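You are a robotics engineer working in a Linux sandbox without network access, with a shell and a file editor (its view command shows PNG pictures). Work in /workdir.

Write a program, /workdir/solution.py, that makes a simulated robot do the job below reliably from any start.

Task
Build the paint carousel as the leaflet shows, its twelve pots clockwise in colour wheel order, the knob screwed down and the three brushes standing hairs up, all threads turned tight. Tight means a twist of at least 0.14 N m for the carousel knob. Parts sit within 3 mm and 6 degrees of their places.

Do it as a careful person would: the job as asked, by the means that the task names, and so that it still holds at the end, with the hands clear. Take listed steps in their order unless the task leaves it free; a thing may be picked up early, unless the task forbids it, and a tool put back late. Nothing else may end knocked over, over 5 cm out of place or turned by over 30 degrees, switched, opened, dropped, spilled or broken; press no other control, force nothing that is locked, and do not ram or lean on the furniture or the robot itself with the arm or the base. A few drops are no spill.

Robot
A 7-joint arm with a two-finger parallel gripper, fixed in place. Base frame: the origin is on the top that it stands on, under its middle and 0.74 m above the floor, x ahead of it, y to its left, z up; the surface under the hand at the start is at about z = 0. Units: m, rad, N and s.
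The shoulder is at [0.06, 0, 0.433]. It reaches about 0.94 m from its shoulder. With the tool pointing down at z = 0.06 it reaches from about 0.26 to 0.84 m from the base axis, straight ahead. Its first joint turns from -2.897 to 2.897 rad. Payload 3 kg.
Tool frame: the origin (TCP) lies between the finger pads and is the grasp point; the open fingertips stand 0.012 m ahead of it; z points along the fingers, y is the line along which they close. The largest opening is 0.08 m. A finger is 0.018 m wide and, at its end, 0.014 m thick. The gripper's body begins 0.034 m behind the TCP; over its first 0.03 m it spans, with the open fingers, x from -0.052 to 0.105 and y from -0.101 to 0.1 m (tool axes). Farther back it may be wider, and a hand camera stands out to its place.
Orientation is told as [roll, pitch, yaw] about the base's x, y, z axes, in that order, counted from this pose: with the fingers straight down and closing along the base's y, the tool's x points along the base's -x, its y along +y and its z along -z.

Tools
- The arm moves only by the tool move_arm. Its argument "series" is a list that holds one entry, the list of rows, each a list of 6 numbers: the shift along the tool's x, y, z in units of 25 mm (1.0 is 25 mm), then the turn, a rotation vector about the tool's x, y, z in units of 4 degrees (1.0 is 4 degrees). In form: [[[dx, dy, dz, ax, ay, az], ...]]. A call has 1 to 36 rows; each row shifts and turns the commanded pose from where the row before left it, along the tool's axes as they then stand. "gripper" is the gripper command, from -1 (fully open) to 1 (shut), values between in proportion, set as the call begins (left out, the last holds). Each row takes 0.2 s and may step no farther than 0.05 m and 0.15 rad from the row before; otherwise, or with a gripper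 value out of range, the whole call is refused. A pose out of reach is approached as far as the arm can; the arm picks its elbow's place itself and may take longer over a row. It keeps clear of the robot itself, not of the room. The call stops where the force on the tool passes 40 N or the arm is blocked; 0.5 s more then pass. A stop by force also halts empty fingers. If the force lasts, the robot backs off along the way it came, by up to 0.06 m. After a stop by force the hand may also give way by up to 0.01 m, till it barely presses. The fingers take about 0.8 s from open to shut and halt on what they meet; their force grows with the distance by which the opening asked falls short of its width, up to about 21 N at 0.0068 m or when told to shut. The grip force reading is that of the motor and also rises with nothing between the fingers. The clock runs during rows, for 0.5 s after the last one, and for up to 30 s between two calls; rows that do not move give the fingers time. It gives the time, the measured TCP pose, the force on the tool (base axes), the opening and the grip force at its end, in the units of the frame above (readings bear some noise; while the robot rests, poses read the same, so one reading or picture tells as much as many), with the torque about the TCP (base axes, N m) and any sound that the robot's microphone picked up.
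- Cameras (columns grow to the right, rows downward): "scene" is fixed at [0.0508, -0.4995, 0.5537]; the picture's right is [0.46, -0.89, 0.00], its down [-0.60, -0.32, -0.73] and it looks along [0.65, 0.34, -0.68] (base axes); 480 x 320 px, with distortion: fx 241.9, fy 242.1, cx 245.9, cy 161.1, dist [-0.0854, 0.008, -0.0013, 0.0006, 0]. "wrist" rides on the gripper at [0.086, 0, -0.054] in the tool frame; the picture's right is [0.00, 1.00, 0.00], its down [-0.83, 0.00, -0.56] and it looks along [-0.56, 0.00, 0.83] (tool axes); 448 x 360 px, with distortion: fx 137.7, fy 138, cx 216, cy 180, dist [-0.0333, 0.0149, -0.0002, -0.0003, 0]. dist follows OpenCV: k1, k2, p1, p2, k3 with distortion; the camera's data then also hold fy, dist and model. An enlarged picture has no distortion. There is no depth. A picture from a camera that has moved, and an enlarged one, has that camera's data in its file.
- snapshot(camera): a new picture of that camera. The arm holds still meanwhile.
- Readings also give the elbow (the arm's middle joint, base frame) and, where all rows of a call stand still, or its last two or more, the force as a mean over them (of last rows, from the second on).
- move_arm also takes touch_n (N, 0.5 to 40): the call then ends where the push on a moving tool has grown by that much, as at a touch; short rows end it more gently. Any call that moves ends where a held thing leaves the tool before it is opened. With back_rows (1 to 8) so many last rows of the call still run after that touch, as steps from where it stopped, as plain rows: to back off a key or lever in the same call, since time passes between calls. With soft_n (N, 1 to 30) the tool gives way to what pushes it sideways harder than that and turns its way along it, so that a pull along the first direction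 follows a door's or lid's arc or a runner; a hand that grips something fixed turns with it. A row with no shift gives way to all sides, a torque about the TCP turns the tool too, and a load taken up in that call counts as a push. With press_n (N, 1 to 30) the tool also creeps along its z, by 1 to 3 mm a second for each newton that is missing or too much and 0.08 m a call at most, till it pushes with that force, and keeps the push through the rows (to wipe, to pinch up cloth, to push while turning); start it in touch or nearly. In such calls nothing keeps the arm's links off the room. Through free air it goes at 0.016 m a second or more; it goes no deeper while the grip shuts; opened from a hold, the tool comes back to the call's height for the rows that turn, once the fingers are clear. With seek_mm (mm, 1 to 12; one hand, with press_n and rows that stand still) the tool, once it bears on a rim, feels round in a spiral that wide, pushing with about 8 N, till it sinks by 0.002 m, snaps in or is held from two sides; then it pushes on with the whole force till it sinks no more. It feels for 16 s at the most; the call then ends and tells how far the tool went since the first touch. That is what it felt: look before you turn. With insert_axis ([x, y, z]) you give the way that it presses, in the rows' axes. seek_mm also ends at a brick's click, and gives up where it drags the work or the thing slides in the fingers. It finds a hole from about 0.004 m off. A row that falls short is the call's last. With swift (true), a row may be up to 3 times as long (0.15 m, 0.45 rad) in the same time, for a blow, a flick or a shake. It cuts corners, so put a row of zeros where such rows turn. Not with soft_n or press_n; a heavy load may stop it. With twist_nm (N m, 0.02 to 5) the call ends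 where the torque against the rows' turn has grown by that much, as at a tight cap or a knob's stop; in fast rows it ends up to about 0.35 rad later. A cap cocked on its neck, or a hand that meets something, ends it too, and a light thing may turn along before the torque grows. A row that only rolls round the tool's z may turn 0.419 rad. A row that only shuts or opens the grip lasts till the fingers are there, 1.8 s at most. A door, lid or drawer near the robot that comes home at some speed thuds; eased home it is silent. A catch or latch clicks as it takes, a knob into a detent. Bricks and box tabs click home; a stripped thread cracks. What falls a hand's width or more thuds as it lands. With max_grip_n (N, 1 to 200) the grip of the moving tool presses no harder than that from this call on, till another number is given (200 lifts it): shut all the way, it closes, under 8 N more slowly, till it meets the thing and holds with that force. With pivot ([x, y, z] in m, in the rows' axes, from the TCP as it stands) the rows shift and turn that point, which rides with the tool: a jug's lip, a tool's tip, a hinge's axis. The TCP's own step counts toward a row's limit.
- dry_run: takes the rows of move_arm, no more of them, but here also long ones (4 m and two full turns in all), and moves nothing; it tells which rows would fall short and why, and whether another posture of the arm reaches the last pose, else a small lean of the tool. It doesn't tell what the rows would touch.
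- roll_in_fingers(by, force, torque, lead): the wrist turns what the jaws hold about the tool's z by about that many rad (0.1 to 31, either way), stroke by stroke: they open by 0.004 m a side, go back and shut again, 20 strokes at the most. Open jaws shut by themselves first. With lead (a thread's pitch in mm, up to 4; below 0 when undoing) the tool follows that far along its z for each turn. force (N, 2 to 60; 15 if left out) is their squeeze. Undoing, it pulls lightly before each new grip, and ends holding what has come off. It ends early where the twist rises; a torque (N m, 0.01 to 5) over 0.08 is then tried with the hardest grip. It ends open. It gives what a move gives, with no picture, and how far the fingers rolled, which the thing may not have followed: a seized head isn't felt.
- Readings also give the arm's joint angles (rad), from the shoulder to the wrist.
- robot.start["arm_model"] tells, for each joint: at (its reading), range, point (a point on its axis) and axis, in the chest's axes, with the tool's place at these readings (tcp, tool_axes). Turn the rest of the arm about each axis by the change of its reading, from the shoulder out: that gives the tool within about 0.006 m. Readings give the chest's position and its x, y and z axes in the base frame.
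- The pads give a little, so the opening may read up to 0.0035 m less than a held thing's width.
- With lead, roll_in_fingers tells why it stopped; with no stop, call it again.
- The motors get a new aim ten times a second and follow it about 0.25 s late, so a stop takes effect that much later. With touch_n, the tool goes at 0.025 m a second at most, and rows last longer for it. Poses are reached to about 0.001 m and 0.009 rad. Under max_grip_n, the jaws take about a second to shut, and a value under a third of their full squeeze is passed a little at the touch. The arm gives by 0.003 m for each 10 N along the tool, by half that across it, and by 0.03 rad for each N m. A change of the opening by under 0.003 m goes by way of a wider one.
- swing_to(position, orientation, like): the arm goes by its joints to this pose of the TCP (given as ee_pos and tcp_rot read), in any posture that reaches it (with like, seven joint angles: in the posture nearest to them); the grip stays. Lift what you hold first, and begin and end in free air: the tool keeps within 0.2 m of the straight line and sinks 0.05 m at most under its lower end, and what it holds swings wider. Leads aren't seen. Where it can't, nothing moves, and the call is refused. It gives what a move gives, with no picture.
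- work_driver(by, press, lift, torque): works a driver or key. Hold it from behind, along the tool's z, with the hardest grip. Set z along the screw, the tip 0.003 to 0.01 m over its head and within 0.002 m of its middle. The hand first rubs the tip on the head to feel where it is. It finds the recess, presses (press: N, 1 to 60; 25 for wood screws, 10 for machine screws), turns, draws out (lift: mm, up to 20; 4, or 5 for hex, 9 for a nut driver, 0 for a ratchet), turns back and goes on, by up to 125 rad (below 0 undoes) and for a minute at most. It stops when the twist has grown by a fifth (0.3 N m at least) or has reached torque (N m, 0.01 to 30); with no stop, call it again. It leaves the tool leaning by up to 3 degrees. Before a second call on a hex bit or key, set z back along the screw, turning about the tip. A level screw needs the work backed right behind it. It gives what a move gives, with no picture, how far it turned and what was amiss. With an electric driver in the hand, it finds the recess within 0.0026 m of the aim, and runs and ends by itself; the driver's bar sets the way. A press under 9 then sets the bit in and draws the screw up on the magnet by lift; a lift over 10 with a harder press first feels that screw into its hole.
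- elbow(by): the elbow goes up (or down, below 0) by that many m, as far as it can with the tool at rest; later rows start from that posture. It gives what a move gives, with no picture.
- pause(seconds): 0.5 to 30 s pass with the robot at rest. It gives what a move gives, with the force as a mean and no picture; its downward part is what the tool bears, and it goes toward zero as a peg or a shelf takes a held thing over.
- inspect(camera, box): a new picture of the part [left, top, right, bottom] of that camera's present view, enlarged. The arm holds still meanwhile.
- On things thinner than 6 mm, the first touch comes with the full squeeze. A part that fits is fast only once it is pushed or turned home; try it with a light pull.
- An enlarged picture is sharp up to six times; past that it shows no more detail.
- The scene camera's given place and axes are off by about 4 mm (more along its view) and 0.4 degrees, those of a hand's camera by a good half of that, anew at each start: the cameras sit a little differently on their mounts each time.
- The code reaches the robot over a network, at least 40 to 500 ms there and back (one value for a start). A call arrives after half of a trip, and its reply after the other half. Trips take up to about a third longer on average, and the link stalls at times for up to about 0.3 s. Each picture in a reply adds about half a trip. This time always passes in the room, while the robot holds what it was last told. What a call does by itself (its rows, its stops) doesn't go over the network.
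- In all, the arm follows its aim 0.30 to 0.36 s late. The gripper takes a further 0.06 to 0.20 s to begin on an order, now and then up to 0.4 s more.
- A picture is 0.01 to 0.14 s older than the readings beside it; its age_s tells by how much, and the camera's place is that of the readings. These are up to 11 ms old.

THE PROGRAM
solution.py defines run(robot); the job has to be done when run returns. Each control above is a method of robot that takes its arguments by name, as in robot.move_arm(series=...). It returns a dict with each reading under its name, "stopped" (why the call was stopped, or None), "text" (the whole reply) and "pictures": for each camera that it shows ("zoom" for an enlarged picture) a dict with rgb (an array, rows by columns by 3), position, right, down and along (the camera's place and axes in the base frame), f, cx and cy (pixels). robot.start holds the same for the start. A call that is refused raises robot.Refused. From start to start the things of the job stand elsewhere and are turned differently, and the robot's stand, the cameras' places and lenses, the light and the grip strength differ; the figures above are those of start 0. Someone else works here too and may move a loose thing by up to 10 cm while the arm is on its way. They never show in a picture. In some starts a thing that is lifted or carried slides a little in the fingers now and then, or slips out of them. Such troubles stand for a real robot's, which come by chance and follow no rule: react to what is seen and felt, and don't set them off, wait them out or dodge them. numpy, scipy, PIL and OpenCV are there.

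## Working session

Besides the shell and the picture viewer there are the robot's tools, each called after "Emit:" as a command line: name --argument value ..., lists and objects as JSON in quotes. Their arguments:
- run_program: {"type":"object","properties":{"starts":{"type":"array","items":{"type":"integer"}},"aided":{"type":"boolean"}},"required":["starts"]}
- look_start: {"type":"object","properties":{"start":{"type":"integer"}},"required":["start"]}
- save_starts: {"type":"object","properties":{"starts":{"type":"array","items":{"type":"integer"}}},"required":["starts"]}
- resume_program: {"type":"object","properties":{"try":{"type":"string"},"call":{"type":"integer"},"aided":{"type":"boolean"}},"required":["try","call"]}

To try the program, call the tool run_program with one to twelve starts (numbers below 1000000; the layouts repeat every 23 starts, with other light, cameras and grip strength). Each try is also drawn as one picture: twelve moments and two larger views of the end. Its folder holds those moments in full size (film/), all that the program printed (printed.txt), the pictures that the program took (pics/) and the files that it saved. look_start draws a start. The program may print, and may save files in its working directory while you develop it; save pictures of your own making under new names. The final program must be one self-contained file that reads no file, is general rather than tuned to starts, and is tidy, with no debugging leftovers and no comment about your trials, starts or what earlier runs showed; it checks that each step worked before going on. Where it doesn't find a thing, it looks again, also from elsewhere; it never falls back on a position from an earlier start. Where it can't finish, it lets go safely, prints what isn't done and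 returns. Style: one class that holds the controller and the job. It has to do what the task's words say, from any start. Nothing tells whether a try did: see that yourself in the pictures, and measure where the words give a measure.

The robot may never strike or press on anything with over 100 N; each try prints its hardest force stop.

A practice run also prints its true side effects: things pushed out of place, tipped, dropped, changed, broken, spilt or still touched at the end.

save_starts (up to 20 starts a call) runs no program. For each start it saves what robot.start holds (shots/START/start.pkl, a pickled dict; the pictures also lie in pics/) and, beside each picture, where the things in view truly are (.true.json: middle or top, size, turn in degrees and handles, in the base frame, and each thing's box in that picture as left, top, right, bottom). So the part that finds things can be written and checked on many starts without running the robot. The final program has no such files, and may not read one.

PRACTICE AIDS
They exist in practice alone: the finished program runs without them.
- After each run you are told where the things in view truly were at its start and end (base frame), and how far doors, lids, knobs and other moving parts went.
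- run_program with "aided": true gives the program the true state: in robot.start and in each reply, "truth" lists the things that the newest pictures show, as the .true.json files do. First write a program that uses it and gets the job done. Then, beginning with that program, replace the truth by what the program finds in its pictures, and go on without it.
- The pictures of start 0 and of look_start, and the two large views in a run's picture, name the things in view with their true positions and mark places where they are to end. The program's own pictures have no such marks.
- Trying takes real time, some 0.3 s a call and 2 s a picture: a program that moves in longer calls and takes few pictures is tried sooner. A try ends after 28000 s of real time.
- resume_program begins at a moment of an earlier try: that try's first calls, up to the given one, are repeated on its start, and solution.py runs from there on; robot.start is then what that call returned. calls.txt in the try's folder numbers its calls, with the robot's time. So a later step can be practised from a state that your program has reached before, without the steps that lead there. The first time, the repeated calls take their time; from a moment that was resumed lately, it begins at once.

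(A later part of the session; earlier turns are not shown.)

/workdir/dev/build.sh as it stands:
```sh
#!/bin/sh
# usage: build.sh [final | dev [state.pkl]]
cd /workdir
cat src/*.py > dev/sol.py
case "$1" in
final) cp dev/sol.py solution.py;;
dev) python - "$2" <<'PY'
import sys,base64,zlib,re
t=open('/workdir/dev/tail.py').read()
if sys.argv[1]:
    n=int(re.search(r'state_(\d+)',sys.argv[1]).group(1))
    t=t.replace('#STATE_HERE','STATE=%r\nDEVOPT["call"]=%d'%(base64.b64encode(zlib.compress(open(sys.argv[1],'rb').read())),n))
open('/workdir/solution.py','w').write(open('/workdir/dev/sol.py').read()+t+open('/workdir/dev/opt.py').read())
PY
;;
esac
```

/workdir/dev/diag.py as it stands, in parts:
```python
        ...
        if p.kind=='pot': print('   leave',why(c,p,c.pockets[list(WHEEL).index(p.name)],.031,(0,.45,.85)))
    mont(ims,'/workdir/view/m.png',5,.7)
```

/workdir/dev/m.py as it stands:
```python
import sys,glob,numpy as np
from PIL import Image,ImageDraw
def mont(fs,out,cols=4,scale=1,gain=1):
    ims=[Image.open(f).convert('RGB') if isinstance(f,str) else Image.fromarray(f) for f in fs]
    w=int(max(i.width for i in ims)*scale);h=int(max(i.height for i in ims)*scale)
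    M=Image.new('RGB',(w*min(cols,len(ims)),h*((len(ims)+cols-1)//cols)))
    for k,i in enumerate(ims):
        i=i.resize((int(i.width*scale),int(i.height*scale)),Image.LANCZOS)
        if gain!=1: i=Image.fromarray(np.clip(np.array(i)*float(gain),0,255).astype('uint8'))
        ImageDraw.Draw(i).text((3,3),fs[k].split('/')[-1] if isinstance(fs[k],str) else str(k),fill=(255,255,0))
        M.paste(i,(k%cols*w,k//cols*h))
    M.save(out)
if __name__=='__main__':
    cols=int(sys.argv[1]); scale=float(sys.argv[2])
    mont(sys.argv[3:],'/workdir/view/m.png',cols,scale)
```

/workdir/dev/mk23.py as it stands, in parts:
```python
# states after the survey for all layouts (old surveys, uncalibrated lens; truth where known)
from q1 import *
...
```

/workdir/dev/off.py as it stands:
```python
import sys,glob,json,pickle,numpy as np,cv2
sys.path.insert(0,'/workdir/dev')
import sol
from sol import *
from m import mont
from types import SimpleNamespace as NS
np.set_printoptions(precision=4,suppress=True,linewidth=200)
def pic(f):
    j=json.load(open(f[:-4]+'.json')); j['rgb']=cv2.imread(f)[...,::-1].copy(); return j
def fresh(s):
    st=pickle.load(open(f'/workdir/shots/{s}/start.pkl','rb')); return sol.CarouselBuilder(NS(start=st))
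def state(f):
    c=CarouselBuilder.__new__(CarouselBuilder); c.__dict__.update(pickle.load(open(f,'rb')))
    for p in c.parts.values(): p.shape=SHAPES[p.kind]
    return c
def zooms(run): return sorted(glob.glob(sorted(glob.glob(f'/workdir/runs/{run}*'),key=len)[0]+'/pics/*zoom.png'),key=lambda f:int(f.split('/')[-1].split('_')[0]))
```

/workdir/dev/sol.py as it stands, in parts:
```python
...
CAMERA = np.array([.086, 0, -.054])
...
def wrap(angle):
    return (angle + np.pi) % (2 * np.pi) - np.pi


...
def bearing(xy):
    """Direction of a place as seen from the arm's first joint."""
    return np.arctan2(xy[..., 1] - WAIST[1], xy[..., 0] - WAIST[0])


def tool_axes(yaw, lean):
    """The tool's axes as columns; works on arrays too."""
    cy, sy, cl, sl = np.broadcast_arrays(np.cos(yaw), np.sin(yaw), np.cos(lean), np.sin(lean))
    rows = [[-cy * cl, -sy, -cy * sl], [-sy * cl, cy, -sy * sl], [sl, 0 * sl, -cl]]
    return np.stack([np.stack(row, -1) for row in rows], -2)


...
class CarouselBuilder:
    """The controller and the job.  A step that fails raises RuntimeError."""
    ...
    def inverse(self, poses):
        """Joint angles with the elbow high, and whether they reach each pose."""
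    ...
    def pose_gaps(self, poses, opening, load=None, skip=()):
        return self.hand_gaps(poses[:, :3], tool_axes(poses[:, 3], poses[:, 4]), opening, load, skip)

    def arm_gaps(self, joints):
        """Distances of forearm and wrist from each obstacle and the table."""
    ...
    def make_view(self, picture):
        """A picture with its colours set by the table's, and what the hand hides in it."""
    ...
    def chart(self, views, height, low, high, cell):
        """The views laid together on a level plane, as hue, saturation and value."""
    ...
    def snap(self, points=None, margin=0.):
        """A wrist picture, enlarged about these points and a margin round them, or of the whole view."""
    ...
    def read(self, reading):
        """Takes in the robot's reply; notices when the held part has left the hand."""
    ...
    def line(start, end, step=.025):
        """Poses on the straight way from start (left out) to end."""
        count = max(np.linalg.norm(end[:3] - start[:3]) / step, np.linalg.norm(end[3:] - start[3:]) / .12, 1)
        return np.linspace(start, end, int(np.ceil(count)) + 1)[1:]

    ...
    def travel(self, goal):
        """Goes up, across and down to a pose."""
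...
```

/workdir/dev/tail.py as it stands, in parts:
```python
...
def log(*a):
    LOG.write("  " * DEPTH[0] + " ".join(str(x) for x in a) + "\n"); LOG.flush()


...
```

Emit:
run_program --starts '[28,32,36,39,43,45,34,37,26,35,42,30]' --aided true

```text
start 28: the program ran to its end; ended at 0 s after 0 calls; force stops 0; side effects: none; picture: runs/032_start28/film.png
truly, at the start (base frame, m): carousel foot middle [0.276, 0.271, 0.074], turned -3.0 degrees; bronze washer middle [0.247, 0.118, 0.014], turned 21.0 degrees; pot turntable middle [-0.039, 0.298, 0.024], turned -176.0 degrees; red paint pot middle [0.633, 0.329, 0.023], turned 64.0 degrees; coral paint pot middle [0.757, 0.424, 0.023], turned -17.0 degrees; orange paint pot middle [0.589, 0.185, 0.023], turned -67.0 degrees; amber paint pot middle [0.439, 0.421, 0.023], turned 34.0 degrees; yellow paint pot middle [0.403, 0.336, 0.023], turned -2.0 degrees; lime paint pot middle [0.706, 0.282, 0.023], turned -140.0 degrees; green paint pot middle [0.506, 0.232, 0.023], turned -65.0 degrees; teal paint pot middle [0.639, 0.594, 0.023], turned -58.0 degrees; blue paint pot middle [0.488, 0.588, 0.023], turned -57.0 degrees; indigo paint pot middle [0.395, 0.26, 0.023], turned -37.0 degrees; violet paint pot middle [0.56, 0.329, 0.023], turned -31.0 degrees; magenta paint pot middle [0.565, 0.261, 0.023], turned -103.0 degrees; spacer sleeve middle [0.268, 0.415, 0.01], turned 65.0 degrees
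truly, at the end (base frame, m): carousel foot middle [0.276, 0.271, 0.074], turned -3.0 degrees; bronze washer middle [0.247, 0.118, 0.014], turned 21.0 degrees; pot turntable middle [-0.039, 0.298, 0.024], turned -176.0 degrees; red paint pot middle [0.633, 0.329, 0.023], turned 64.0 degrees; coral paint pot middle [0.757, 0.424, 0.023], turned -17.0 degrees; orange paint pot middle [0.589, 0.185, 0.023], turned -67.0 degrees; amber paint pot middle [0.439, 0.421, 0.023], turned 34.0 degrees; yellow paint pot middle [0.403, 0.336, 0.023], turned -2.0 degrees; lime paint pot middle [0.706, 0.282, 0.023], turned -140.0 degrees; green paint pot middle [0.506, 0.232, 0.023], turned -65.0 degrees; teal paint pot middle [0.639, 0.594, 0.023], turned -58.0 degrees; blue paint pot middle [0.488, 0.588, 0.023], turned -57.0 degrees; indigo paint pot middle [0.395, 0.26, 0.023], turned -37.0 degrees; violet paint pot middle [0.56, 0.329, 0.023], turned -31.0 degrees; magenta paint pot middle [0.565, 0.261, 0.023], turned -103.0 degrees; spacer sleeve middle [0.268, 0.415, 0.01], turned 65.0 degrees
s
    sheet = self.leaflet
            ^^^^^^^^^^^^
AttributeError: 'CarouselBuilder' object has no attribute 'leaflet'

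start 32: the program ran to its end; ended at 0 s after 0 calls; force stops 0; side effects: none; picture: runs/032_start32/film.png
truly, at the start (base frame, m): carousel foot middle [0.28, 0.348, 0.074], turned 0.0 degrees; bronze washer middle [0.172, 0.129, 0.014], turned -8.0 degrees; pot turntable middle [-0.045, 0.323, 0.024], turned -13.0 degrees; red paint pot middle [0.762, 0.295, 0.023], turned 45.0 degrees; coral paint pot middle [0.703, 0.508, 0.023], turned 84.0 degrees; orange paint pot middle [0.307, 0.461, 0.023], turned 28.0 degrees; amber paint pot middle [0.49, 0.265, 0.023], turned -121.0 degrees; yellow paint pot middle [0.395, 0.388, 0.023], turned 155.0 degrees; lime paint pot middle [0.801, 0.367, 0.023], turned 36.0 degrees; green paint pot middle [0.417, 0.315, 0.023], turned -91.0 degrees; teal paint pot middle [0.445, 0.115, 0.023], turned 142.0 degrees; blue paint pot middle [0.558, 0.605, 0.023], turned 105.0 degrees; indigo paint pot middle [0.488, 0.382, 0.023], turned -113.0 degrees; violet paint pot middle [0.595, 0.331, 0.023], turned -117.0 degrees; magenta paint pot middle [0.551, 0.39, 0.023], turned -81.0 degrees; spacer sleeve middle [0.208, 0.197, 0.01], turned 108.0 degrees
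truly, at the end (base frame, m): carousel foot middle [0.28, 0.348, 0.074], turned 0.0 degrees; bronze washer middle [0.172, 0.129, 0.014], turned -8.0 degrees; pot turntable middle [-0.045, 0.323, 0.024], turned -13.0 degrees; red paint pot middle [0.762, 0.295, 0.023], turned 45.0 degrees; coral paint pot middle [0.703, 0.508, 0.023], turned 84.0 degrees; orange paint pot middle [0.307, 0.461, 0.023], turned 28.0 degrees; amber paint pot middle [0.49, 0.265, 0.023], turned -121.0 degrees; yellow paint pot middle [0.395, 0.388, 0.023], turned 155.0 degrees; lime paint pot middle [0.801, 0.367, 0.023], turned 36.0 degrees; green paint pot middle [0.417, 0.315, 0.023], turned -91.0 degrees; teal paint pot middle [0.445, 0.115, 0.023], turned 142.0 degrees; blue paint pot middle [0.558, 0.605, 0.023], turned 105.0 degrees; indigo paint pot middle [0.488, 0.382, 0.023], turned -113.0 degrees; violet paint pot middle [0.595, 0.331, 0.023], turned -117.0 degrees; magenta paint pot middle [0.551, 0.39, 0.023], turned -81.0 degrees; spacer sleeve middle [0.208, 0.197, 0.01], turned 108.0 degrees
s
    sheet = self.leaflet
            ^^^^^^^^^^^^
AttributeError: 'CarouselBuilder' object has no attribute 'leaflet'

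start 36: the program ran to its end; ended at 0 s after 0 calls; force stops 0; side effects: none; picture: runs/032_start36/film.png
truly, at the start (base frame, m): carousel foot middle [0.268, 0.306, 0.074], turned 1.0 degrees; bronze washer middle [0.17, 0.158, 0.014], turned -19.0 degrees; pot turntable middle [-0.02, 0.348, 0.024], turned 0.0 degrees; red paint pot middle [0.486, 0.327, 0.023], turned 114.0 degrees; coral paint pot middle [0.679, 0.211, 0.023], turned -122.0 degrees; orange paint pot middle [0.764, 0.211, 0.023], turned -18.0 degrees; amber paint pot middle [0.532, 0.259, 0.023], turned 45.0 degrees; yellow paint pot middle [0.444, 0.268, 0.023], turned 174.0 degrees; lime paint pot middle [0.264, 0.437, 0.023], turned 42.0 degrees; green paint pot middle [0.409, 0.333, 0.023], turned -171.0 degrees; teal paint pot middle [0.68, 0.548, 0.023], turned -142.0 degrees; blue paint pot middle [0.388, 0.445, 0.023], turned 169.0 degrees; indigo paint pot middle [0.726, 0.337, 0.023], turned 3.0 degrees; violet paint pot middle [0.539, 0.566, 0.023], turned 159.0 degrees; magenta paint pot middle [0.459, 0.408, 0.023], turned 11.0 degrees; spacer sleeve middle [0.154, 0.351, 0.01], turned 104.0 degrees
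truly, at the end (base frame, m): carousel foot middle [0.268, 0.306, 0.074], turned 1.0 degrees; bronze washer middle [0.17, 0.158, 0.014], turned -19.0 degrees; pot turntable middle [-0.02, 0.348, 0.024], turned 0.0 degrees; red paint pot middle [0.486, 0.327, 0.023], turned 114.0 degrees; coral paint pot middle [0.679, 0.211, 0.023], turned -122.0 degrees; orange paint pot middle [0.764, 0.211, 0.023], turned -18.0 degrees; amber paint pot middle [0.532, 0.259, 0.023], turned 45.0 degrees; yellow paint pot middle [0.444, 0.268, 0.023], turned 174.0 degrees; lime paint pot middle [0.264, 0.437, 0.023], turned 42.0 degrees; green paint pot middle [0.409, 0.333, 0.023], turned -171.0 degrees; teal paint pot middle [0.68, 0.548, 0.023], turned -142.0 degrees; blue paint pot middle [0.388, 0.445, 0.023], turned 169.0 degrees; indigo paint pot middle [0.726, 0.337, 0.023], turned 3.0 degrees; violet paint pot middle [0.539, 0.566, 0.023], turned 159.0 degrees; magenta paint pot middle [0.459, 0.408, 0.023], turned 11.0 degrees; spacer sleeve middle [0.154, 0.351, 0.01], turned 104.0 degrees
s
    sheet = self.leaflet
            ^^^^^^^^^^^^
AttributeError: 'CarouselBuilder' object has no attribute 'leaflet'

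start 39: the program ran to its end; ended at 0 s after 0 calls; force stops 0; side effects: none; picture: runs/032_start39/film.png
truly, at the start (base frame, m): carousel foot middle [0.328, 0.474, 0.074], turned 7.0 degrees; bronze washer middle [0.196, 0.499, 0.014], turned -97.0 degrees; pot turntable middle [0.259, 0.781, 0.024], turned 14.0 degrees; red paint pot middle [0.551, 0.131, 0.023], turned 151.0 degrees; coral paint pot middle [0.479, -0.037, 0.023], turned -179.0 degrees; orange paint pot middle [0.294, 0.283, 0.023], turned 159.0 degrees; amber paint pot middle [0.422, -0.058, 0.023], turned 61.0 degrees; yellow paint pot middle [0.489, 0.049, 0.023], turned -47.0 degrees; lime paint pot middle [0.201, 0.392, 0.023], turned 114.0 degrees; green paint pot middle [0.475, 0.19, 0.023], turned -179.0 degrees; teal paint pot middle [0.222, 0.018, 0.023], turned -124.0 degrees; blue paint pot middle [0.312, 0.202, 0.023], turned -44.0 degrees; indigo paint pot middle [0.267, 0.09, 0.023], turned -112.0 degrees; violet paint pot middle [0.185, 0.291, 0.023], turned -36.0 degrees; magenta paint pot middle [0.209, 0.222, 0.023], turned -19.0 degrees; spacer sleeve middle [0.072, 0.41, 0.01], turned 82.0 degrees
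truly, at the end (base frame, m): carousel foot middle [0.328, 0.474, 0.074], turned 7.0 degrees; bronze washer middle [0.196, 0.499, 0.014], turned -97.0 degrees; pot turntable middle [0.259, 0.781, 0.024], turned 14.0 degrees; red paint pot middle [0.551, 0.131, 0.023], turned 151.0 degrees; coral paint pot middle [0.479, -0.037, 0.023], turned -179.0 degrees; orange paint pot middle [0.294, 0.283, 0.023], turned 159.0 degrees; amber paint pot middle [0.422, -0.058, 0.023], turned 61.0 degrees; yellow paint pot middle [0.489, 0.049, 0.023], turned -47.0 degrees; lime paint pot middle [0.201, 0.392, 0.023], turned 114.0 degrees; green paint pot middle [0.475, 0.19, 0.023], turned -179.0 degrees; teal paint pot middle [0.222, 0.018, 0.023], turned -124.0 degrees; blue paint pot middle [0.312, 0.202, 0.023], turned -44.0 degrees; indigo paint pot middle [0.267, 0.09, 0.023], turned -112.0 degrees; violet paint pot middle [0.185, 0.291, 0.023], turned -36.0 degrees; magenta paint pot middle [0.209, 0.222, 0.023], turned -19.0 degrees; spacer sleeve middle [0.072, 0.41, 0.01], turned 82.0 degrees
s
    sheet = self.leaflet
            ^^^^^^^^^^^^
AttributeError: 'CarouselBuilder' object has no attribute 'leaflet'

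start 43: the program ran to its end; ended at 0 s after 0 calls; force stops 0; side effects: none; picture: runs/032_start43/film.png
truly, at the start (base frame, m): carousel foot middle [0.278, 0.377, 0.074], turned 8.0 degrees; bronze washer middle [0.173, 0.166, 0.014], turned -5.0 degrees; pot turntable middle [-0.095, 0.326, 0.024], turned -91.0 degrees; red paint pot middle [0.678, 0.418, 0.023], turned 176.0 degrees; coral paint pot middle [0.401, 0.335, 0.023], turned 146.0 degrees; orange paint pot middle [0.476, 0.184, 0.023], turned -172.0 degrees; amber paint pot middle [0.516, 0.349, 0.023], turned 92.0 degrees; yellow paint pot middle [0.673, 0.332, 0.023], turned 46.0 degrees; lime paint pot middle [0.385, 0.18, 0.023], turned 79.0 degrees; green paint pot middle [0.734, 0.372, 0.023], turned 82.0 degrees; teal paint pot middle [0.808, 0.276, 0.023], turned 175.0 degrees; blue paint pot middle [0.317, 0.208, 0.023], turned 178.0 degrees; indigo paint pot middle [0.644, 0.139, 0.023], turned 71.0 degrees; violet paint pot middle [0.421, 0.249, 0.023], turned -108.0 degrees; magenta paint pot middle [0.598, 0.538, 0.023], turned -133.0 degrees; spacer sleeve middle [0.342, 0.26, 0.01], turned 165.0 degrees
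truly, at the end (base frame, m): carousel foot middle [0.278, 0.377, 0.074], turned 8.0 degrees; bronze washer middle [0.173, 0.166, 0.014], turned -5.0 degrees; pot turntable middle [-0.095, 0.326, 0.024], turned -91.0 degrees; red paint pot middle [0.678, 0.418, 0.023], turned 176.0 degrees; coral paint pot middle [0.401, 0.335, 0.023], turned 146.0 degrees; orange paint pot middle [0.476, 0.184, 0.023], turned -172.0 degrees; amber paint pot middle [0.516, 0.349, 0.023], turned 92.0 degrees; yellow paint pot middle [0.673, 0.332, 0.023], turned 46.0 degrees; lime paint pot middle [0.385, 0.18, 0.023], turned 79.0 degrees; green paint pot middle [0.734, 0.372, 0.023], turned 82.0 degrees; teal paint pot middle [0.808, 0.276, 0.023], turned 175.0 degrees; blue paint pot middle [0.317, 0.208, 0.023], turned 178.0 degrees; indigo paint pot middle [0.644, 0.139, 0.023], turned 71.0 degrees; violet paint pot middle [0.421, 0.249, 0.023], turned -108.0 degrees; magenta paint pot middle [0.598, 0.538, 0.023], turned -133.0 degrees; spacer sleeve middle [0.342, 0.26, 0.01], turned 165.0 degrees
s
    sheet = self.leaflet
            ^^^^^^^^^^^^
AttributeError: 'CarouselBuilder' object has no attribute 'leaflet'

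start 45: the program ran to its end; ended at 0 s after 0 calls; force stops 0; side effects: none; picture: runs/032_start45/film.png
truly, at the start (base frame, m): carousel foot middle [0.393, 0.293, 0.074], turned 4.0 degrees; bronze washer middle [0.324, 0.493, 0.014], turned -125.0 degrees; pot turntable middle [0.314, 0.676, 0.024], turned -93.0 degrees; red paint pot middle [0.187, 0.132, 0.023], turned -147.0 degrees; coral paint pot middle [0.19, -0.199, 0.023], turned -102.0 degrees; orange paint pot middle [0.163, 0.3, 0.023], turned 54.0 degrees; amber paint pot middle [0.262, -0.027, 0.023], turned -13.0 degrees; yellow paint pot middle [0.5, -0.102, 0.023], turned -44.0 degrees; lime paint pot middle [0.233, 0.343, 0.023], turned 150.0 degrees; green paint pot middle [0.507, -0.011, 0.023], turned 39.0 degrees; teal paint pot middle [0.435, -0.078, 0.023], turned -158.0 degrees; blue paint pot middle [0.343, 0.145, 0.023], turned -106.0 degrees; indigo paint pot middle [0.265, 0.083, 0.023], turned 100.0 degrees; violet paint pot middle [0.267, 0.229, 0.023], turned 2.0 degrees; magenta paint pot middle [0.431, -0.162, 0.023], turned -151.0 degrees; spacer sleeve middle [0.23, 0.284, 0.01], turned -71.0 degrees
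truly, at the end (base frame, m): carousel foot middle [0.393, 0.293, 0.074], turned 4.0 degrees; bronze washer middle [0.324, 0.493, 0.014], turned -125.0 degrees; pot turntable middle [0.314, 0.676, 0.024], turned -93.0 degrees; red paint pot middle [0.187, 0.132, 0.023], turned -147.0 degrees; coral paint pot middle [0.19, -0.199, 0.023], turned -102.0 degrees; orange paint pot middle [0.163, 0.3, 0.023], turned 54.0 degrees; amber paint pot middle [0.262, -0.027, 0.023], turned -13.0 degrees; yellow paint pot middle [0.5, -0.102, 0.023], turned -44.0 degrees; lime paint pot middle [0.233, 0.343, 0.023], turned 150.0 degrees; green paint pot middle [0.507, -0.011, 0.023], turned 39.0 degrees; teal paint pot middle [0.435, -0.078, 0.023], turned -158.0 degrees; blue paint pot middle [0.343, 0.145, 0.023], turned -106.0 degrees; indigo paint pot middle [0.265, 0.083, 0.023], turned 100.0 degrees; violet paint pot middle [0.267, 0.229, 0.023], turned 2.0 degrees; magenta paint pot middle [0.431, -0.162, 0.023], turned -151.0 degrees; spacer sleeve middle [0.23, 0.284, 0.01], turned -71.0 degrees
s
    sheet = self.leaflet
            ^^^^^^^^^^^^
AttributeError: 'CarouselBuilder' object has no attribute 'leaflet'

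start 34: the program ran to its end; ended at 0 s after 0 calls; force stops 0; side effects: none; picture: runs/032_start34/film.png
truly, at the start (base frame, m): carousel foot middle [0.306, 0.413, 0.074], turned -87.0 degrees; bronze washer middle [0.195, 0.544, 0.014], turned -100.0 degrees; pot turntable middle [0.229, 0.774, 0.024], turned -150.0 degrees; red paint pot middle [0.648, 0.187, 0.023], turned 105.0 degrees; coral paint pot middle [0.578, 0.122, 0.023], turned -81.0 degrees; orange paint pot middle [0.248, 0.282, 0.023], turned -43.0 degrees; amber paint pot middle [0.422, 0.287, 0.023], turned 172.0 degrees; yellow paint pot middle [0.297, 0.01, 0.023], turned 123.0 degrees; lime paint pot middle [0.314, 0.2, 0.023], turned 43.0 degrees; teal paint pot middle [0.35, 0.081, 0.023], turned -63.0 degrees; blue paint pot middle [0.077, 0.339, 0.023], turned 86.0 degrees; indigo paint pot middle [0.398, -0.043, 0.023], turned -16.0 degrees; violet paint pot middle [0.481, -0.075, 0.023], turned 61.0 degrees; magenta paint pot middle [0.238, -0.084, 0.023], turned -115.0 degrees; spacer sleeve middle [0.181, 0.441, 0.01], turned -116.0 degrees; brush block middle [0.088, 0.538, 0.02], turned 89.0 degrees
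truly, at the end (base frame, m): carousel foot middle [0.306, 0.413, 0.074], turned -87.0 degrees; bronze washer middle [0.195, 0.544, 0.014], turned -100.0 degrees; pot turntable middle [0.229, 0.774, 0.024], turned -150.0 degrees; red paint pot middle [0.648, 0.187, 0.023], turned 105.0 degrees; coral paint pot middle [0.578, 0.122, 0.023], turned -81.0 degrees; orange paint pot middle [0.248, 0.282, 0.023], turned -43.0 degrees; amber paint pot middle [0.422, 0.287, 0.023], turned 172.0 degrees; yellow paint pot middle [0.297, 0.01, 0.023], turned 123.0 degrees; lime paint pot middle [0.314, 0.2, 0.023], turned 43.0 degrees; teal paint pot middle [0.35, 0.081, 0.023], turned -63.0 degrees; blue paint pot middle [0.077, 0.339, 0.023], turned 86.0 degrees; indigo paint pot middle [0.398, -0.043, 0.023], turned -16.0 degrees; violet paint pot middle [0.481, -0.075, 0.023], turned 61.0 degrees; magenta paint pot middle [0.238, -0.084, 0.023], turned -115.0 degrees; spacer sleeve middle [0.181, 0.441, 0.01], turned -116.0 degrees; brush block middle [0.088, 0.538, 0.02], turned 89.0 degrees
s
    sheet = self.leaflet
            ^^^^^^^^^^^^
AttributeError: 'CarouselBuilder' object has no attribute 'leaflet'

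start 37: the program ran to its end; ended at 0 s after 0 calls; force stops 0; side effects: none; picture: runs/032_start37/film.png
truly, at the start (base frame, m): carousel foot middle [0.543, 0.051, 0.074], turned -135.0 degrees; bronze washer middle [0.487, 0.239, 0.014], turned -125.0 degrees; pot turntable middle [0.782, 0.327, 0.024], turned -136.0 degrees; red paint pot middle [0.542, -0.332, 0.023], turned -27.0 degrees; coral paint pot middle [0.235, -0.371, 0.023], turned -90.0 degrees; orange paint pot middle [0.39, 0.248, 0.023], turned -112.0 degrees; amber paint pot middle [0.306, 0.148, 0.023], turned 114.0 degrees; yellow paint pot middle [0.245, -0.173, 0.023], turned 151.0 degrees; lime paint pot middle [0.315, -0.116, 0.023], turned -135.0 degrees; green paint pot middle [0.131, -0.311, 0.023], turned -14.0 degrees; teal paint pot middle [0.345, -0.191, 0.023], turned -73.0 degrees; blue paint pot middle [0.422, -0.014, 0.023], turned 94.0 degrees; indigo paint pot middle [0.418, -0.165, 0.023], turned -3.0 degrees; violet paint pot middle [0.209, -0.293, 0.023], turned 95.0 degrees; magenta paint pot middle [0.454, -0.093, 0.023], turned 100.0 degrees; spacer sleeve middle [0.653, 0.089, 0.01], turned -57.0 degrees
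truly, at the end (base frame, m): carousel foot middle [0.543, 0.051, 0.074], turned -135.0 degrees; bronze washer middle [0.487, 0.239, 0.014], turned -125.0 degrees; pot turntable middle [0.782, 0.327, 0.024], turned -136.0 degrees; red paint pot middle [0.542, -0.332, 0.023], turned -27.0 degrees; coral paint pot middle [0.235, -0.371, 0.023], turned -90.0 degrees; orange paint pot middle [0.39, 0.248, 0.023], turned -112.0 degrees; amber paint pot middle [0.306, 0.148, 0.023], turned 114.0 degrees; yellow paint pot middle [0.245, -0.173, 0.023], turned 151.0 degrees; lime paint pot middle [0.315, -0.116, 0.023], turned -135.0 degrees; green paint pot middle [0.131, -0.311, 0.023], turned -14.0 degrees; teal paint pot middle [0.345, -0.191, 0.023], turned -73.0 degrees; blue paint pot middle [0.422, -0.014, 0.023], turned 94.0 degrees; indigo paint pot middle [0.418, -0.165, 0.023], turned -3.0 degrees; violet paint pot middle [0.209, -0.293, 0.023], turned 95.0 degrees; magenta paint pot middle [0.454, -0.093, 0.023], turned 100.0 degrees; spacer sleeve middle [0.653, 0.089, 0.01], turned -57.0 degrees
s
    sheet = self.leaflet
            ^^^^^^^^^^^^
AttributeError: 'CarouselBuilder' object has no attribute 'leaflet'

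start 26: the program ran to its end; ended at 0 s after 0 calls; force stops 0; side effects: none; picture: runs/032_start26/film.png
truly, at the start (base frame, m): carousel foot middle [0.381, 0.389, 0.074], turned -161.0 degrees; bronze washer middle [0.147, 0.455, 0.014], turned -70.0 degrees; pot turntable middle [0.276, 0.714, 0.024], turned -118.0 degrees; red paint pot middle [0.604, 0.117, 0.023], turned -26.0 degrees; coral paint pot middle [0.344, -0.139, 0.023], turned 176.0 degrees; orange paint pot middle [0.414, 0.256, 0.023], turned 31.0 degrees; amber paint pot middle [0.215, 0.277, 0.023], turned 19.0 degrees; yellow paint pot middle [0.203, 0.341, 0.023], turned -58.0 degrees; lime paint pot middle [0.24, 0.43, 0.023], turned -153.0 degrees; green paint pot middle [0.178, 0.125, 0.023], turned -108.0 degrees; teal paint pot middle [0.589, -0.075, 0.023], turned -36.0 degrees; blue paint pot middle [0.431, 0.185, 0.023], turned -96.0 degrees; indigo paint pot middle [0.381, 0.064, 0.023], turned -96.0 degrees; violet paint pot middle [0.282, -0.043, 0.023], turned 85.0 degrees; magenta paint pot middle [0.276, 0.243, 0.023], turned 103.0 degrees; spacer sleeve middle [0.373, 0.123, 0.01], turned 120.0 degrees
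truly, at the end (base frame, m): carousel foot middle [0.381, 0.389, 0.074], turned -161.0 degrees; bronze washer middle [0.147, 0.455, 0.014], turned -70.0 degrees; pot turntable middle [0.276, 0.714, 0.024], turned -118.0 degrees; red paint pot middle [0.604, 0.117, 0.023], turned -26.0 degrees; coral paint pot middle [0.344, -0.139, 0.023], turned 176.0 degrees; orange paint pot middle [0.414, 0.256, 0.023], turned 31.0 degrees; amber paint pot middle [0.215, 0.277, 0.023], turned 19.0 degrees; yellow paint pot middle [0.203, 0.341, 0.023], turned -58.0 degrees; lime paint pot middle [0.24, 0.43, 0.023], turned -153.0 degrees; green paint pot middle [0.178, 0.125, 0.023], turned -108.0 degrees; teal paint pot middle [0.589, -0.075, 0.023], turned -36.0 degrees; blue paint pot middle [0.431, 0.185, 0.023], turned -96.0 degrees; indigo paint pot middle [0.381, 0.064, 0.023], turned -96.0 degrees; violet paint pot middle [0.282, -0.043, 0.023], turned 85.0 degrees; magenta paint pot middle [0.276, 0.243, 0.023], turned 103.0 degrees; spacer sleeve middle [0.373, 0.123, 0.01], turned 120.0 degrees
s
    sheet = self.leaflet
            ^^^^^^^^^^^^
AttributeError: 'CarouselBuilder' object has no attribute 'leaflet'

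start 35: the program ran to its end; ended at 0 s after 0 calls; force stops 0; side effects: none; picture: runs/032_start35/film.png
truly, at the start (base frame, m): carousel foot middle [0.512, 0.004, 0.074], turned 22.0 degrees; bronze washer middle [0.457, 0.195, 0.014], turned -115.0 degrees; pot turntable middle [0.626, 0.352, 0.024], turned -103.0 degrees; red paint pot middle [0.495, -0.385, 0.023], turned 119.0 degrees; coral paint pot middle [0.153, -0.366, 0.023], turned -116.0 degrees; orange paint pot middle [0.191, -0.065, 0.023], turned 58.0 degrees; amber paint pot middle [0.322, -0.072, 0.023], turned 96.0 degrees; yellow paint pot middle [0.268, -0.243, 0.023], turned -170.0 degrees; lime paint pot middle [0.435, -0.176, 0.023], turned -91.0 degrees; green paint pot middle [0.145, -0.252, 0.023], turned -57.0 degrees; teal paint pot middle [0.343, -0.507, 0.023], turned 111.0 degrees; blue paint pot middle [0.301, 0.051, 0.023], turned -166.0 degrees; indigo paint pot middle [0.308, -0.158, 0.023], turned -25.0 degrees; violet paint pot middle [0.005, -0.178, 0.023], turned -145.0 degrees; magenta paint pot middle [0.395, -0.382, 0.023], turned -56.0 degrees; spacer sleeve middle [0.364, -0.125, 0.01], turned 129.0 degrees
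truly, at the end (base frame, m): carousel foot middle [0.512, 0.004, 0.074], turned 22.0 degrees; bronze washer middle [0.457, 0.195, 0.014], turned -115.0 degrees; pot turntable middle [0.626, 0.352, 0.024], turned -103.0 degrees; red paint pot middle [0.495, -0.385, 0.023], turned 119.0 degrees; coral paint pot middle [0.153, -0.366, 0.023], turned -116.0 degrees; orange paint pot middle [0.191, -0.065, 0.023], turned 58.0 degrees; amber paint pot middle [0.322, -0.072, 0.023], turned 96.0 degrees; yellow paint pot middle [0.268, -0.243, 0.023], turned -170.0 degrees; lime paint pot middle [0.435, -0.176, 0.023], turned -91.0 degrees; green paint pot middle [0.145, -0.252, 0.023], turned -57.0 degrees; teal paint pot middle [0.343, -0.507, 0.023], turned 111.0 degrees; blue paint pot middle [0.301, 0.051, 0.023], turned -166.0 degrees; indigo paint pot middle [0.308, -0.158, 0.023], turned -25.0 degrees; violet paint pot middle [0.005, -0.178, 0.023], turned -145.0 degrees; magenta paint pot middle [0.395, -0.382, 0.023], turned -56.0 degrees; spacer sleeve middle [0.364, -0.125, 0.01], turned 129.0 degrees
s
    sheet = self.leaflet
            ^^^^^^^^^^^^
AttributeError: 'CarouselBuilder' object has no attribute 'leaflet'

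start 42: the program ran to its end; ended at 0 s after 0 calls; force stops 0; side effects: none; picture: runs/032_start42/film.png
truly, at the start (base frame, m): carousel foot middle [0.299, 0.347, 0.074], turned 96.0 degrees; bronze washer middle [0.12, 0.246, 0.014], turned -9.0 degrees; pot turntable middle [-0.111, 0.349, 0.024], turned -95.0 degrees; red paint pot middle [0.661, 0.541, 0.023], turned -24.0 degrees; coral paint pot middle [0.714, 0.201, 0.023], turned 89.0 degrees; orange paint pot middle [0.287, 0.215, 0.023], turned 133.0 degrees; amber paint pot middle [0.427, 0.333, 0.023], turned -41.0 degrees; yellow paint pot middle [0.772, 0.158, 0.023], turned 9.0 degrees; lime paint pot middle [0.451, 0.204, 0.023], turned -106.0 degrees; green paint pot middle [0.174, 0.381, 0.023], turned 87.0 degrees; teal paint pot middle [0.595, 0.185, 0.023], turned 10.0 degrees; blue paint pot middle [0.539, 0.263, 0.023], turned -158.0 degrees; indigo paint pot middle [0.418, 0.442, 0.023], turned -111.0 degrees; violet paint pot middle [0.755, 0.496, 0.023], turned -9.0 degrees; magenta paint pot middle [0.746, 0.298, 0.023], turned -75.0 degrees; spacer sleeve middle [0.394, 0.103, 0.01], turned -79.0 degrees
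truly, at the end (base frame, m): carousel foot middle [0.299, 0.347, 0.074], turned 96.0 degrees; bronze washer middle [0.12, 0.246, 0.014], turned -9.0 degrees; pot turntable middle [-0.111, 0.349, 0.024], turned -95.0 degrees; red paint pot middle [0.661, 0.541, 0.023], turned -24.0 degrees; coral paint pot middle [0.714, 0.201, 0.023], turned 89.0 degrees; orange paint pot middle [0.287, 0.215, 0.023], turned 133.0 degrees; amber paint pot middle [0.427, 0.333, 0.023], turned -41.0 degrees; yellow paint pot middle [0.772, 0.158, 0.023], turned 9.0 degrees; lime paint pot middle [0.451, 0.204, 0.023], turned -106.0 degrees; green paint pot middle [0.174, 0.381, 0.023], turned 87.0 degrees; teal paint pot middle [0.595, 0.185, 0.023], turned 10.0 degrees; blue paint pot middle [0.539, 0.263, 0.023], turned -158.0 degrees; indigo paint pot middle [0.418, 0.442, 0.023], turned -111.0 degrees; violet paint pot middle [0.755, 0.496, 0.023], turned -9.0 degrees; magenta paint pot middle [0.746, 0.298, 0.023], turned -75.0 degrees; spacer sleeve middle [0.394, 0.103, 0.01], turned -79.0 degrees
s
    sheet = self.leaflet
            ^^^^^^^^^^^^
AttributeError: 'CarouselBuilder' object has no attribute 'leaflet'

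start 30: the program ran to its end; ended at 0 s after 0 calls; force stops 0; side effects: none; picture: runs/032_start30/film.png
truly, at the start (base frame, m): carousel foot middle [0.543, 0.122, 0.074], turned -135.0 degrees; bronze washer middle [0.462, 0.354, 0.014], turned -150.0 degrees; pot turntable middle [0.753, 0.455, 0.024], turned 5.0 degrees; red paint pot middle [0.218, 0.026, 0.023], turned 144.0 degrees; coral paint pot middle [0.459, -0.172, 0.023], turned 126.0 degrees; orange paint pot middle [0.353, 0.208, 0.023], turned 149.0 degrees; amber paint pot middle [0.248, -0.261, 0.023], turned 41.0 degrees; yellow paint pot middle [0.454, 0.034, 0.023], turned 16.0 degrees; lime paint pot middle [0.29, 0.033, 0.023], turned 64.0 degrees; green paint pot middle [0.391, -0.015, 0.023], turned 50.0 degrees; teal paint pot middle [0.265, -0.042, 0.023], turned -147.0 degrees; blue paint pot middle [0.438, 0.188, 0.023], turned 108.0 degrees; indigo paint pot middle [0.219, -0.145, 0.023], turned 143.0 degrees; violet paint pot middle [0.595, 0.016, 0.023], turned -123.0 degrees; magenta paint pot middle [0.41, -0.327, 0.023], turned -103.0 degrees; spacer sleeve middle [0.565, 0.306, 0.01], turned -12.0 degrees
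truly, at the end (base frame, m): carousel foot middle [0.543, 0.122, 0.074], turned -135.0 degrees; bronze washer middle [0.462, 0.354, 0.014], turned -150.0 degrees; pot turntable middle [0.753, 0.455, 0.024], turned 5.0 degrees; red paint pot middle [0.218, 0.026, 0.023], turned 144.0 degrees; coral paint pot middle [0.459, -0.172, 0.023], turned 126.0 degrees; orange paint pot middle [0.353, 0.208, 0.023], turned 149.0 degrees; amber paint pot middle [0.248, -0.261, 0.023], turned 41.0 degrees; yellow paint pot middle [0.454, 0.034, 0.023], turned 16.0 degrees; lime paint pot middle [0.29, 0.033, 0.023], turned 64.0 degrees; green paint pot middle [0.391, -0.015, 0.023], turned 50.0 degrees; teal paint pot middle [0.265, -0.042, 0.023], turned -147.0 degrees; blue paint pot middle [0.438, 0.188, 0.023], turned 108.0 degrees; indigo paint pot middle [0.219, -0.145, 0.023], turned 143.0 degrees; violet paint pot middle [0.595, 0.016, 0.023], turned -123.0 degrees; magenta paint pot middle [0.41, -0.327, 0.023], turned -103.0 degrees; spacer sleeve middle [0.565, 0.306, 0.01], turned -12.0 degrees
s
    sheet = self.leaflet
            ^^^^^^^^^^^^
AttributeError: 'CarouselBuilder' object has no attribute 'leaflet'
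```

Emit:
run_program --starts '[34]'

```text
start 34: the program ran to its end; ended at 78 s after 48 calls; force stops 0; side effects: none; picture: runs/033_start34/film.png
truly, at the start (base frame, m): carousel foot middle [0.306, 0.413, 0.074], turned -87.0 degrees; bronze washer middle [0.195, 0.544, 0.014], turned -100.0 degrees; pot turntable middle [0.229, 0.774, 0.024], turned -150.0 degrees; red paint pot middle [0.648, 0.187, 0.023], turned 105.0 degrees; coral paint pot middle [0.578, 0.122, 0.023], turned -81.0 degrees; orange paint pot middle [0.248, 0.282, 0.023], turned -43.0 degrees; amber paint pot middle [0.422, 0.287, 0.023], turned 172.0 degrees; yellow paint pot middle [0.297, 0.01, 0.023], turned 123.0 degrees; lime paint pot middle [0.314, 0.2, 0.023], turned 43.0 degrees; teal paint pot middle [0.35, 0.081, 0.023], turned -63.0 degrees; blue paint pot middle [0.077, 0.339, 0.023], turned 86.0 degrees; indigo paint pot middle [0.398, -0.043, 0.023], turned -16.0 degrees; violet paint pot middle [0.481, -0.075, 0.023], turned 61.0 degrees; magenta paint pot middle [0.238, -0.084, 0.023], turned -115.0 degrees; spacer sleeve middle [0.181, 0.441, 0.01], turned -116.0 degrees; brush block middle [0.088, 0.538, 0.02], turned 89.0 degrees
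truly, at the end (base frame, m): carousel foot middle [0.306, 0.413, 0.074], turned -87.0 degrees; bronze washer middle [0.195, 0.544, 0.014], turned -100.0 degrees; pot turntable middle [0.229, 0.774, 0.024], turned -150.0 degrees; coral paint pot middle [0.578, 0.122, 0.023], turned -81.0 degrees; orange paint pot middle [0.248, 0.282, 0.023], turned -43.0 degrees; amber paint pot middle [0.422, 0.287, 0.023], turned 172.0 degrees; yellow paint pot middle [0.297, 0.01, 0.023], turned 123.0 degrees; lime paint pot middle [0.314, 0.2, 0.023], turned 43.0 degrees; teal paint pot middle [0.35, 0.081, 0.023], turned -63.0 degrees; blue paint pot middle [0.077, 0.339, 0.023], turned 86.0 degrees; indigo paint pot middle [0.398, -0.043, 0.023], turned -16.0 degrees; violet paint pot middle [0.481, -0.075, 0.023], turned 61.0 degrees; magenta paint pot middle [0.238, -0.084, 0.023], turned -115.0 degrees; spacer sleeve middle [0.181, 0.441, 0.01], turned -116.0 degrees; brush block middle [0.088, 0.538, 0.02], turned 89.0 degrees; stencil brush middle [0.439, 0.153, 0.08], turned -78.0 degrees
 attempt); geo(self); raise KeyError("stop")
                                   ^^^^^^^^^^^^^^^^^^^^^^
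KeyError: 'stop'
```

```bash
cd /workdir; grep -a "GEO\|^ *!" runs/033_start34/log.txt; tail -25 runs/033_start34/log.txt | cut -c1-200
```

```text
    GEO leaflet [0.4982 0.4358] [0.9991 0.0431] table [[6.123233995736766e-17, 1.0, 0.0, 1.0279999673366547], [-1.0, 1.2246467991473532e-16, 0.0, 0.10000002384185797], [-1.8369701987210297e-16, -1.0, 0.0, 0.1879999935626983], [1.0, -2.4492935982947064e-16, 0.0, 0.6959999799728392]]
    GEO rear touch True wall-assumed -0.0163 wall-edge 0.0042 wall-front 0.1837
    GEO side unreachable 1.0279999673366547
  ! step KeyError('stop')
! build KeyError('stop')
    #47 move_arm t=76 rows=3 {} [0.6565, 0.026, 0.3602] F [0.2, 0.4, -0.1] T [0.02, 0.0, -0.02] w 0.0 22.2  
    GEO side unreachable 1.0279999673366547
    #48 move_arm t=78 rows=3 {gripper:-1.0000} [0.6566, 0.0259, 0.3602] F [-0.08, 0.06, -0.06] T [-0.03, 0.01, 0.06] w 0.0794 0.0  
  ! step KeyError('stop')
! build KeyError('stop')
Traceback (most recent call last):
  File "solution.py", line 1929, in run
    c.build()
    ~~~~~~~^^
  File "solution.py", line 1865, in g
    r = f(self, *a, **k)
  File "solution.py", line 1780, in build
    self.step(next((part for part in undone if part.state == "lost" and not part.sought), undone[0]))
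    ~~~~~~~~~^^^^^^^^^^^^^^^^^^^^^^^^^^^^^^^^^^^^^^^^^^^^^^^^^^^^^^^^^^^^^^^^^^^^^^^^^^^^^^^^^^^^^^^^
  File "solution.py", line 1865, in g
    r = f(self, *a, **k)
  File "solution.py", line 1741, in step
    self.get_bearings(part.tries)
    ~~~~~~~~~~~~~~~~~^^^^^^^^^^^^
  File "solution.py", line 1977, in gb
    _gb(self, attempt); geo(self); raise KeyError("stop")
                                   ^^^^^^^^^^^^^^^^^^^^^^
KeyError: 'stop'

cpu total 6
```

```bash
cd /workdir/dev; cat mk23.py; cat > a12.py <<'E'
from off import *
c=state('/workdir/dev/st11.pkl') 
import glob
s=glob.glob('/workdir/runs/033_start34/state*'); print(s)
c=state(s[0]); c.lens=np.array(eval([l for l in open('/workdir/runs/033_start34/log.txt') if '< calibrate' in l][0].split('calibrate')[1].split(']')[0].strip().replace('[ ','[').replace('  ',' ').replace(' ',',').replace(',,',',')+']'))
Z=zooms('033_start34'); c.opening=.08
V=[c.make_view(pic(f)) for f in Z[:-6]]
ch=c.chart(V,0,(-.2,-.4),(.9,1.1),.002)
im=np.clip(ch.rgb,0,255).astype('uint8')
cv2.line(im,(450,0),(450,750),(255,0,0),1)
cv2.imwrite('/workdir/view/m.png',im[::-1,:,::-1])
E
python a12.py
```

```text
# states after the survey for all layouts (old surveys, uncalibrated lens; truth where known)
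from q1 import *
import pickle
for s in range(int(sys.argv[1]),23,2):
    st=pickle.load(open(f'/workdir/shots/{s}/start.pkl','rb')); c=sol.CarouselBuilder(NS(start=st))
    V=[c.make_view(und(p)) for az,ps in survey(s) for p in ps]
    c.map_room(V); m0=c.leaflet.middle; c.fit_leaflet(V); c.find_all(V); T=truth(s); bad={}
    for n,p in c.parts.items():
        t=T.get(NM.get(n,n))
        if p.xy is None: bad[n]='lost'
        elif t is not None and np.linalg.norm(p.xy-t[:2])>.012: bad[n]=round(np.linalg.norm(p.xy-t[:2])*1e3)
        if t is not None: c.adopt(p,sol.changed(p,xy=t[:2]))
    c.foot.state='mounted'; L=c.leaflet
    print(s,'leaf shift %.3f %.3f post along %.3f gap %.3f'%((L.middle-m0)@L.back,(L.middle-m0)@L.along,(c.foot.xy-L.middle)@L.along,(L.middle-c.foot.xy)@L.back),bad,flush=True)
    pickle.dump({k:v for k,v in vars(c).items() if k not in('robot','reading')},open(f'/workdir/dev/st{s}.pkl','wb'))
['/workdir/runs/033_start34/state_0000.pkl']
```

View /workdir/view/m.png

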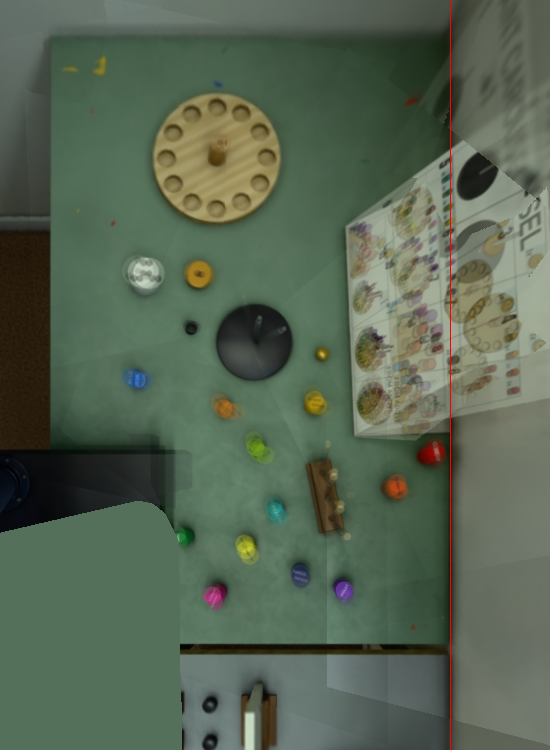

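```bash
cd /workdir; cat > dev/opt.py <<'E'
def geo(self):
    L = self.leaflet
    n = self.walls[0][:2]; e = max(self.table, key=lambda e: e[:2] @ n); self.walls[0] = e
    log("GEO leaflet", L.middle, L.back, "table", self.table.tolist())
    for sgn in (-1, 1):
      got = 0
      for z, lean in ((.12, -.75), (.2, -.6), (.33, -.3)):
        done = False
        for dist in (.16, .22, .3, .1):
          for back in (.1, .07, .04, 0):
            if done: continue
            cam = L.middle + sgn * L.along * (L.half + dist) + back * L.back
            aim = L.middle + L.back * .15 + sgn * L.along * .15 - cam
            for dy in (0, -sgn * .3, sgn * .3):
              yaw = bearing(cam) + .8 + wrap(np.arctan2(aim[1], aim[0]) + dy - bearing(cam) - .8)
              p = np.r_[np.r_[cam, z] - tool_axes(yaw, lean) @ CAMERA, yaw, lean]
              j, r = self.inverse(p[None])
              if not done and r[0] and self.pose_gaps(p[None], .08).min() > .012 and self.arm_gaps(j).min() > .012:
                try:
                    self.travel(p); self.read(self.robot.pause(seconds=.5))
                    self.snap(np.r_[L.middle + L.back * .12 + sgn * L.along * .15, .12], .13); log("GEO pic", self.robot.n, sgn); done = True
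                except RuntimeError as e: log("GEO", e)
_gb = CarouselBuilder.get_bearings
def gb(self, attempt):
    _gb(self, attempt); geo(self); pickle.dump({q: v for q, v in self.__dict__.items() if q not in ("robot", "reading")}, open("state_geo.pkl", "wb")); raise KeyError("stop")
CarouselBuilder.get_bearings = gb
E
sh dev/build.sh dev
```

```text
(no output)
```

Emit:
run_program --starts '[37,35]'

```text
start 37: the program ran to its end; ended at 142 s after 93 calls; force stops 0; side effects: none; picture: runs/034_start37/film.png
truly, at the start (base frame, m): carousel foot middle [0.543, 0.051, 0.074], turned -135.0 degrees; bronze washer middle [0.487, 0.239, 0.014], turned -125.0 degrees; pot turntable middle [0.782, 0.327, 0.024], turned -136.0 degrees; red paint pot middle [0.542, -0.332, 0.023], turned -27.0 degrees; coral paint pot middle [0.235, -0.371, 0.023], turned -90.0 degrees; orange paint pot middle [0.39, 0.248, 0.023], turned -112.0 degrees; amber paint pot middle [0.306, 0.148, 0.023], turned 114.0 degrees; yellow paint pot middle [0.245, -0.173, 0.023], turned 151.0 degrees; lime paint pot middle [0.315, -0.116, 0.023], turned -135.0 degrees; green paint pot middle [0.131, -0.311, 0.023], turned -14.0 degrees; teal paint pot middle [0.345, -0.191, 0.023], turned -73.0 degrees; blue paint pot middle [0.422, -0.014, 0.023], turned 94.0 degrees; indigo paint pot middle [0.418, -0.165, 0.023], turned -3.0 degrees; violet paint pot middle [0.209, -0.293, 0.023], turned 95.0 degrees; magenta paint pot middle [0.454, -0.093, 0.023], turned 100.0 degrees; spacer sleeve middle [0.653, 0.089, 0.01], turned -57.0 degrees
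truly, at the end (base frame, m): carousel foot middle [0.543, 0.051, 0.074], turned -135.0 degrees; bronze washer middle [0.487, 0.239, 0.014], turned -125.0 degrees; pot turntable middle [0.782, 0.327, 0.024], turned -136.0 degrees; red paint pot middle [0.542, -0.332, 0.023], turned -27.0 degrees; coral paint pot middle [0.235, -0.371, 0.023], turned -90.0 degrees; orange paint pot middle [0.39, 0.248, 0.023], turned -112.0 degrees; amber paint pot middle [0.306, 0.148, 0.023], turned 114.0 degrees; yellow paint pot middle [0.245, -0.173, 0.023], turned 151.0 degrees; lime paint pot middle [0.315, -0.116, 0.023], turned -135.0 degrees; green paint pot middle [0.131, -0.311, 0.023], turned -14.0 degrees; teal paint pot middle [0.345, -0.191, 0.023], turned -73.0 degrees; blue paint pot middle [0.422, -0.014, 0.023], turned 94.0 degrees; indigo paint pot middle [0.418, -0.165, 0.023], turned -3.0 degrees; violet paint pot middle [0.209, -0.293, 0.023], turned 95.0 degrees; magenta paint pot middle [0.454, -0.093, 0.023], turned 100.0 degrees; spacer sleeve middle [0.653, 0.089, 0.01], turned -57.0 degrees
Setback: the views of the brush block disagree
                                                                                ^^^^^^^^^^^^^^^^^^^^^^
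KeyError: 'stop'

start 35: the program ran to its end; ended at 85 s after 59 calls; force stops 0; side effects: none; picture: runs/034_start35/film.png
truly, at the start (base frame, m): carousel foot middle [0.512, 0.004, 0.074], turned 22.0 degrees; bronze washer middle [0.457, 0.195, 0.014], turned -115.0 degrees; pot turntable middle [0.626, 0.352, 0.024], turned -103.0 degrees; red paint pot middle [0.495, -0.385, 0.023], turned 119.0 degrees; coral paint pot middle [0.153, -0.366, 0.023], turned -116.0 degrees; orange paint pot middle [0.191, -0.065, 0.023], turned 58.0 degrees; amber paint pot middle [0.322, -0.072, 0.023], turned 96.0 degrees; yellow paint pot middle [0.268, -0.243, 0.023], turned -170.0 degrees; lime paint pot middle [0.435, -0.176, 0.023], turned -91.0 degrees; green paint pot middle [0.145, -0.252, 0.023], turned -57.0 degrees; teal paint pot middle [0.343, -0.507, 0.023], turned 111.0 degrees; blue paint pot middle [0.301, 0.051, 0.023], turned -166.0 degrees; indigo paint pot middle [0.308, -0.158, 0.023], turned -25.0 degrees; violet paint pot middle [0.005, -0.178, 0.023], turned -145.0 degrees; magenta paint pot middle [0.395, -0.382, 0.023], turned -56.0 degrees; spacer sleeve middle [0.364, -0.125, 0.01], turned 129.0 degrees
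truly, at the end (base frame, m): carousel foot middle [0.512, 0.004, 0.074], turned 22.0 degrees; bronze washer middle [0.457, 0.195, 0.014], turned -115.0 degrees; red paint pot middle [0.495, -0.385, 0.023], turned 119.0 degrees; coral paint pot middle [0.153, -0.366, 0.023], turned -116.0 degrees; orange paint pot middle [0.191, -0.065, 0.023], turned 58.0 degrees; amber paint pot middle [0.322, -0.072, 0.023], turned 96.0 degrees; yellow paint pot middle [0.268, -0.243, 0.023], turned -170.0 degrees; lime paint pot middle [0.435, -0.176, 0.023], turned -91.0 degrees; green paint pot middle [0.145, -0.252, 0.023], turned -57.0 degrees; teal paint pot middle [0.343, -0.507, 0.023], turned 111.0 degrees; blue paint pot middle [0.301, 0.051, 0.023], turned -166.0 degrees; indigo paint pot middle [0.308, -0.158, 0.023], turned -25.0 degrees; violet paint pot middle [0.005, -0.178, 0.023], turned -145.0 degrees; magenta paint pot middle [0.395, -0.382, 0.023], turned -56.0 degrees; spacer sleeve middle [0.364, -0.125, 0.01], turned 129.0 degrees; brush block middle [0.256, -0.103, 0.02], turned -133.0 degrees
                                                                                ^^^^^^^^^^^^^^^^^^^^^^
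KeyError: 'stop'
```

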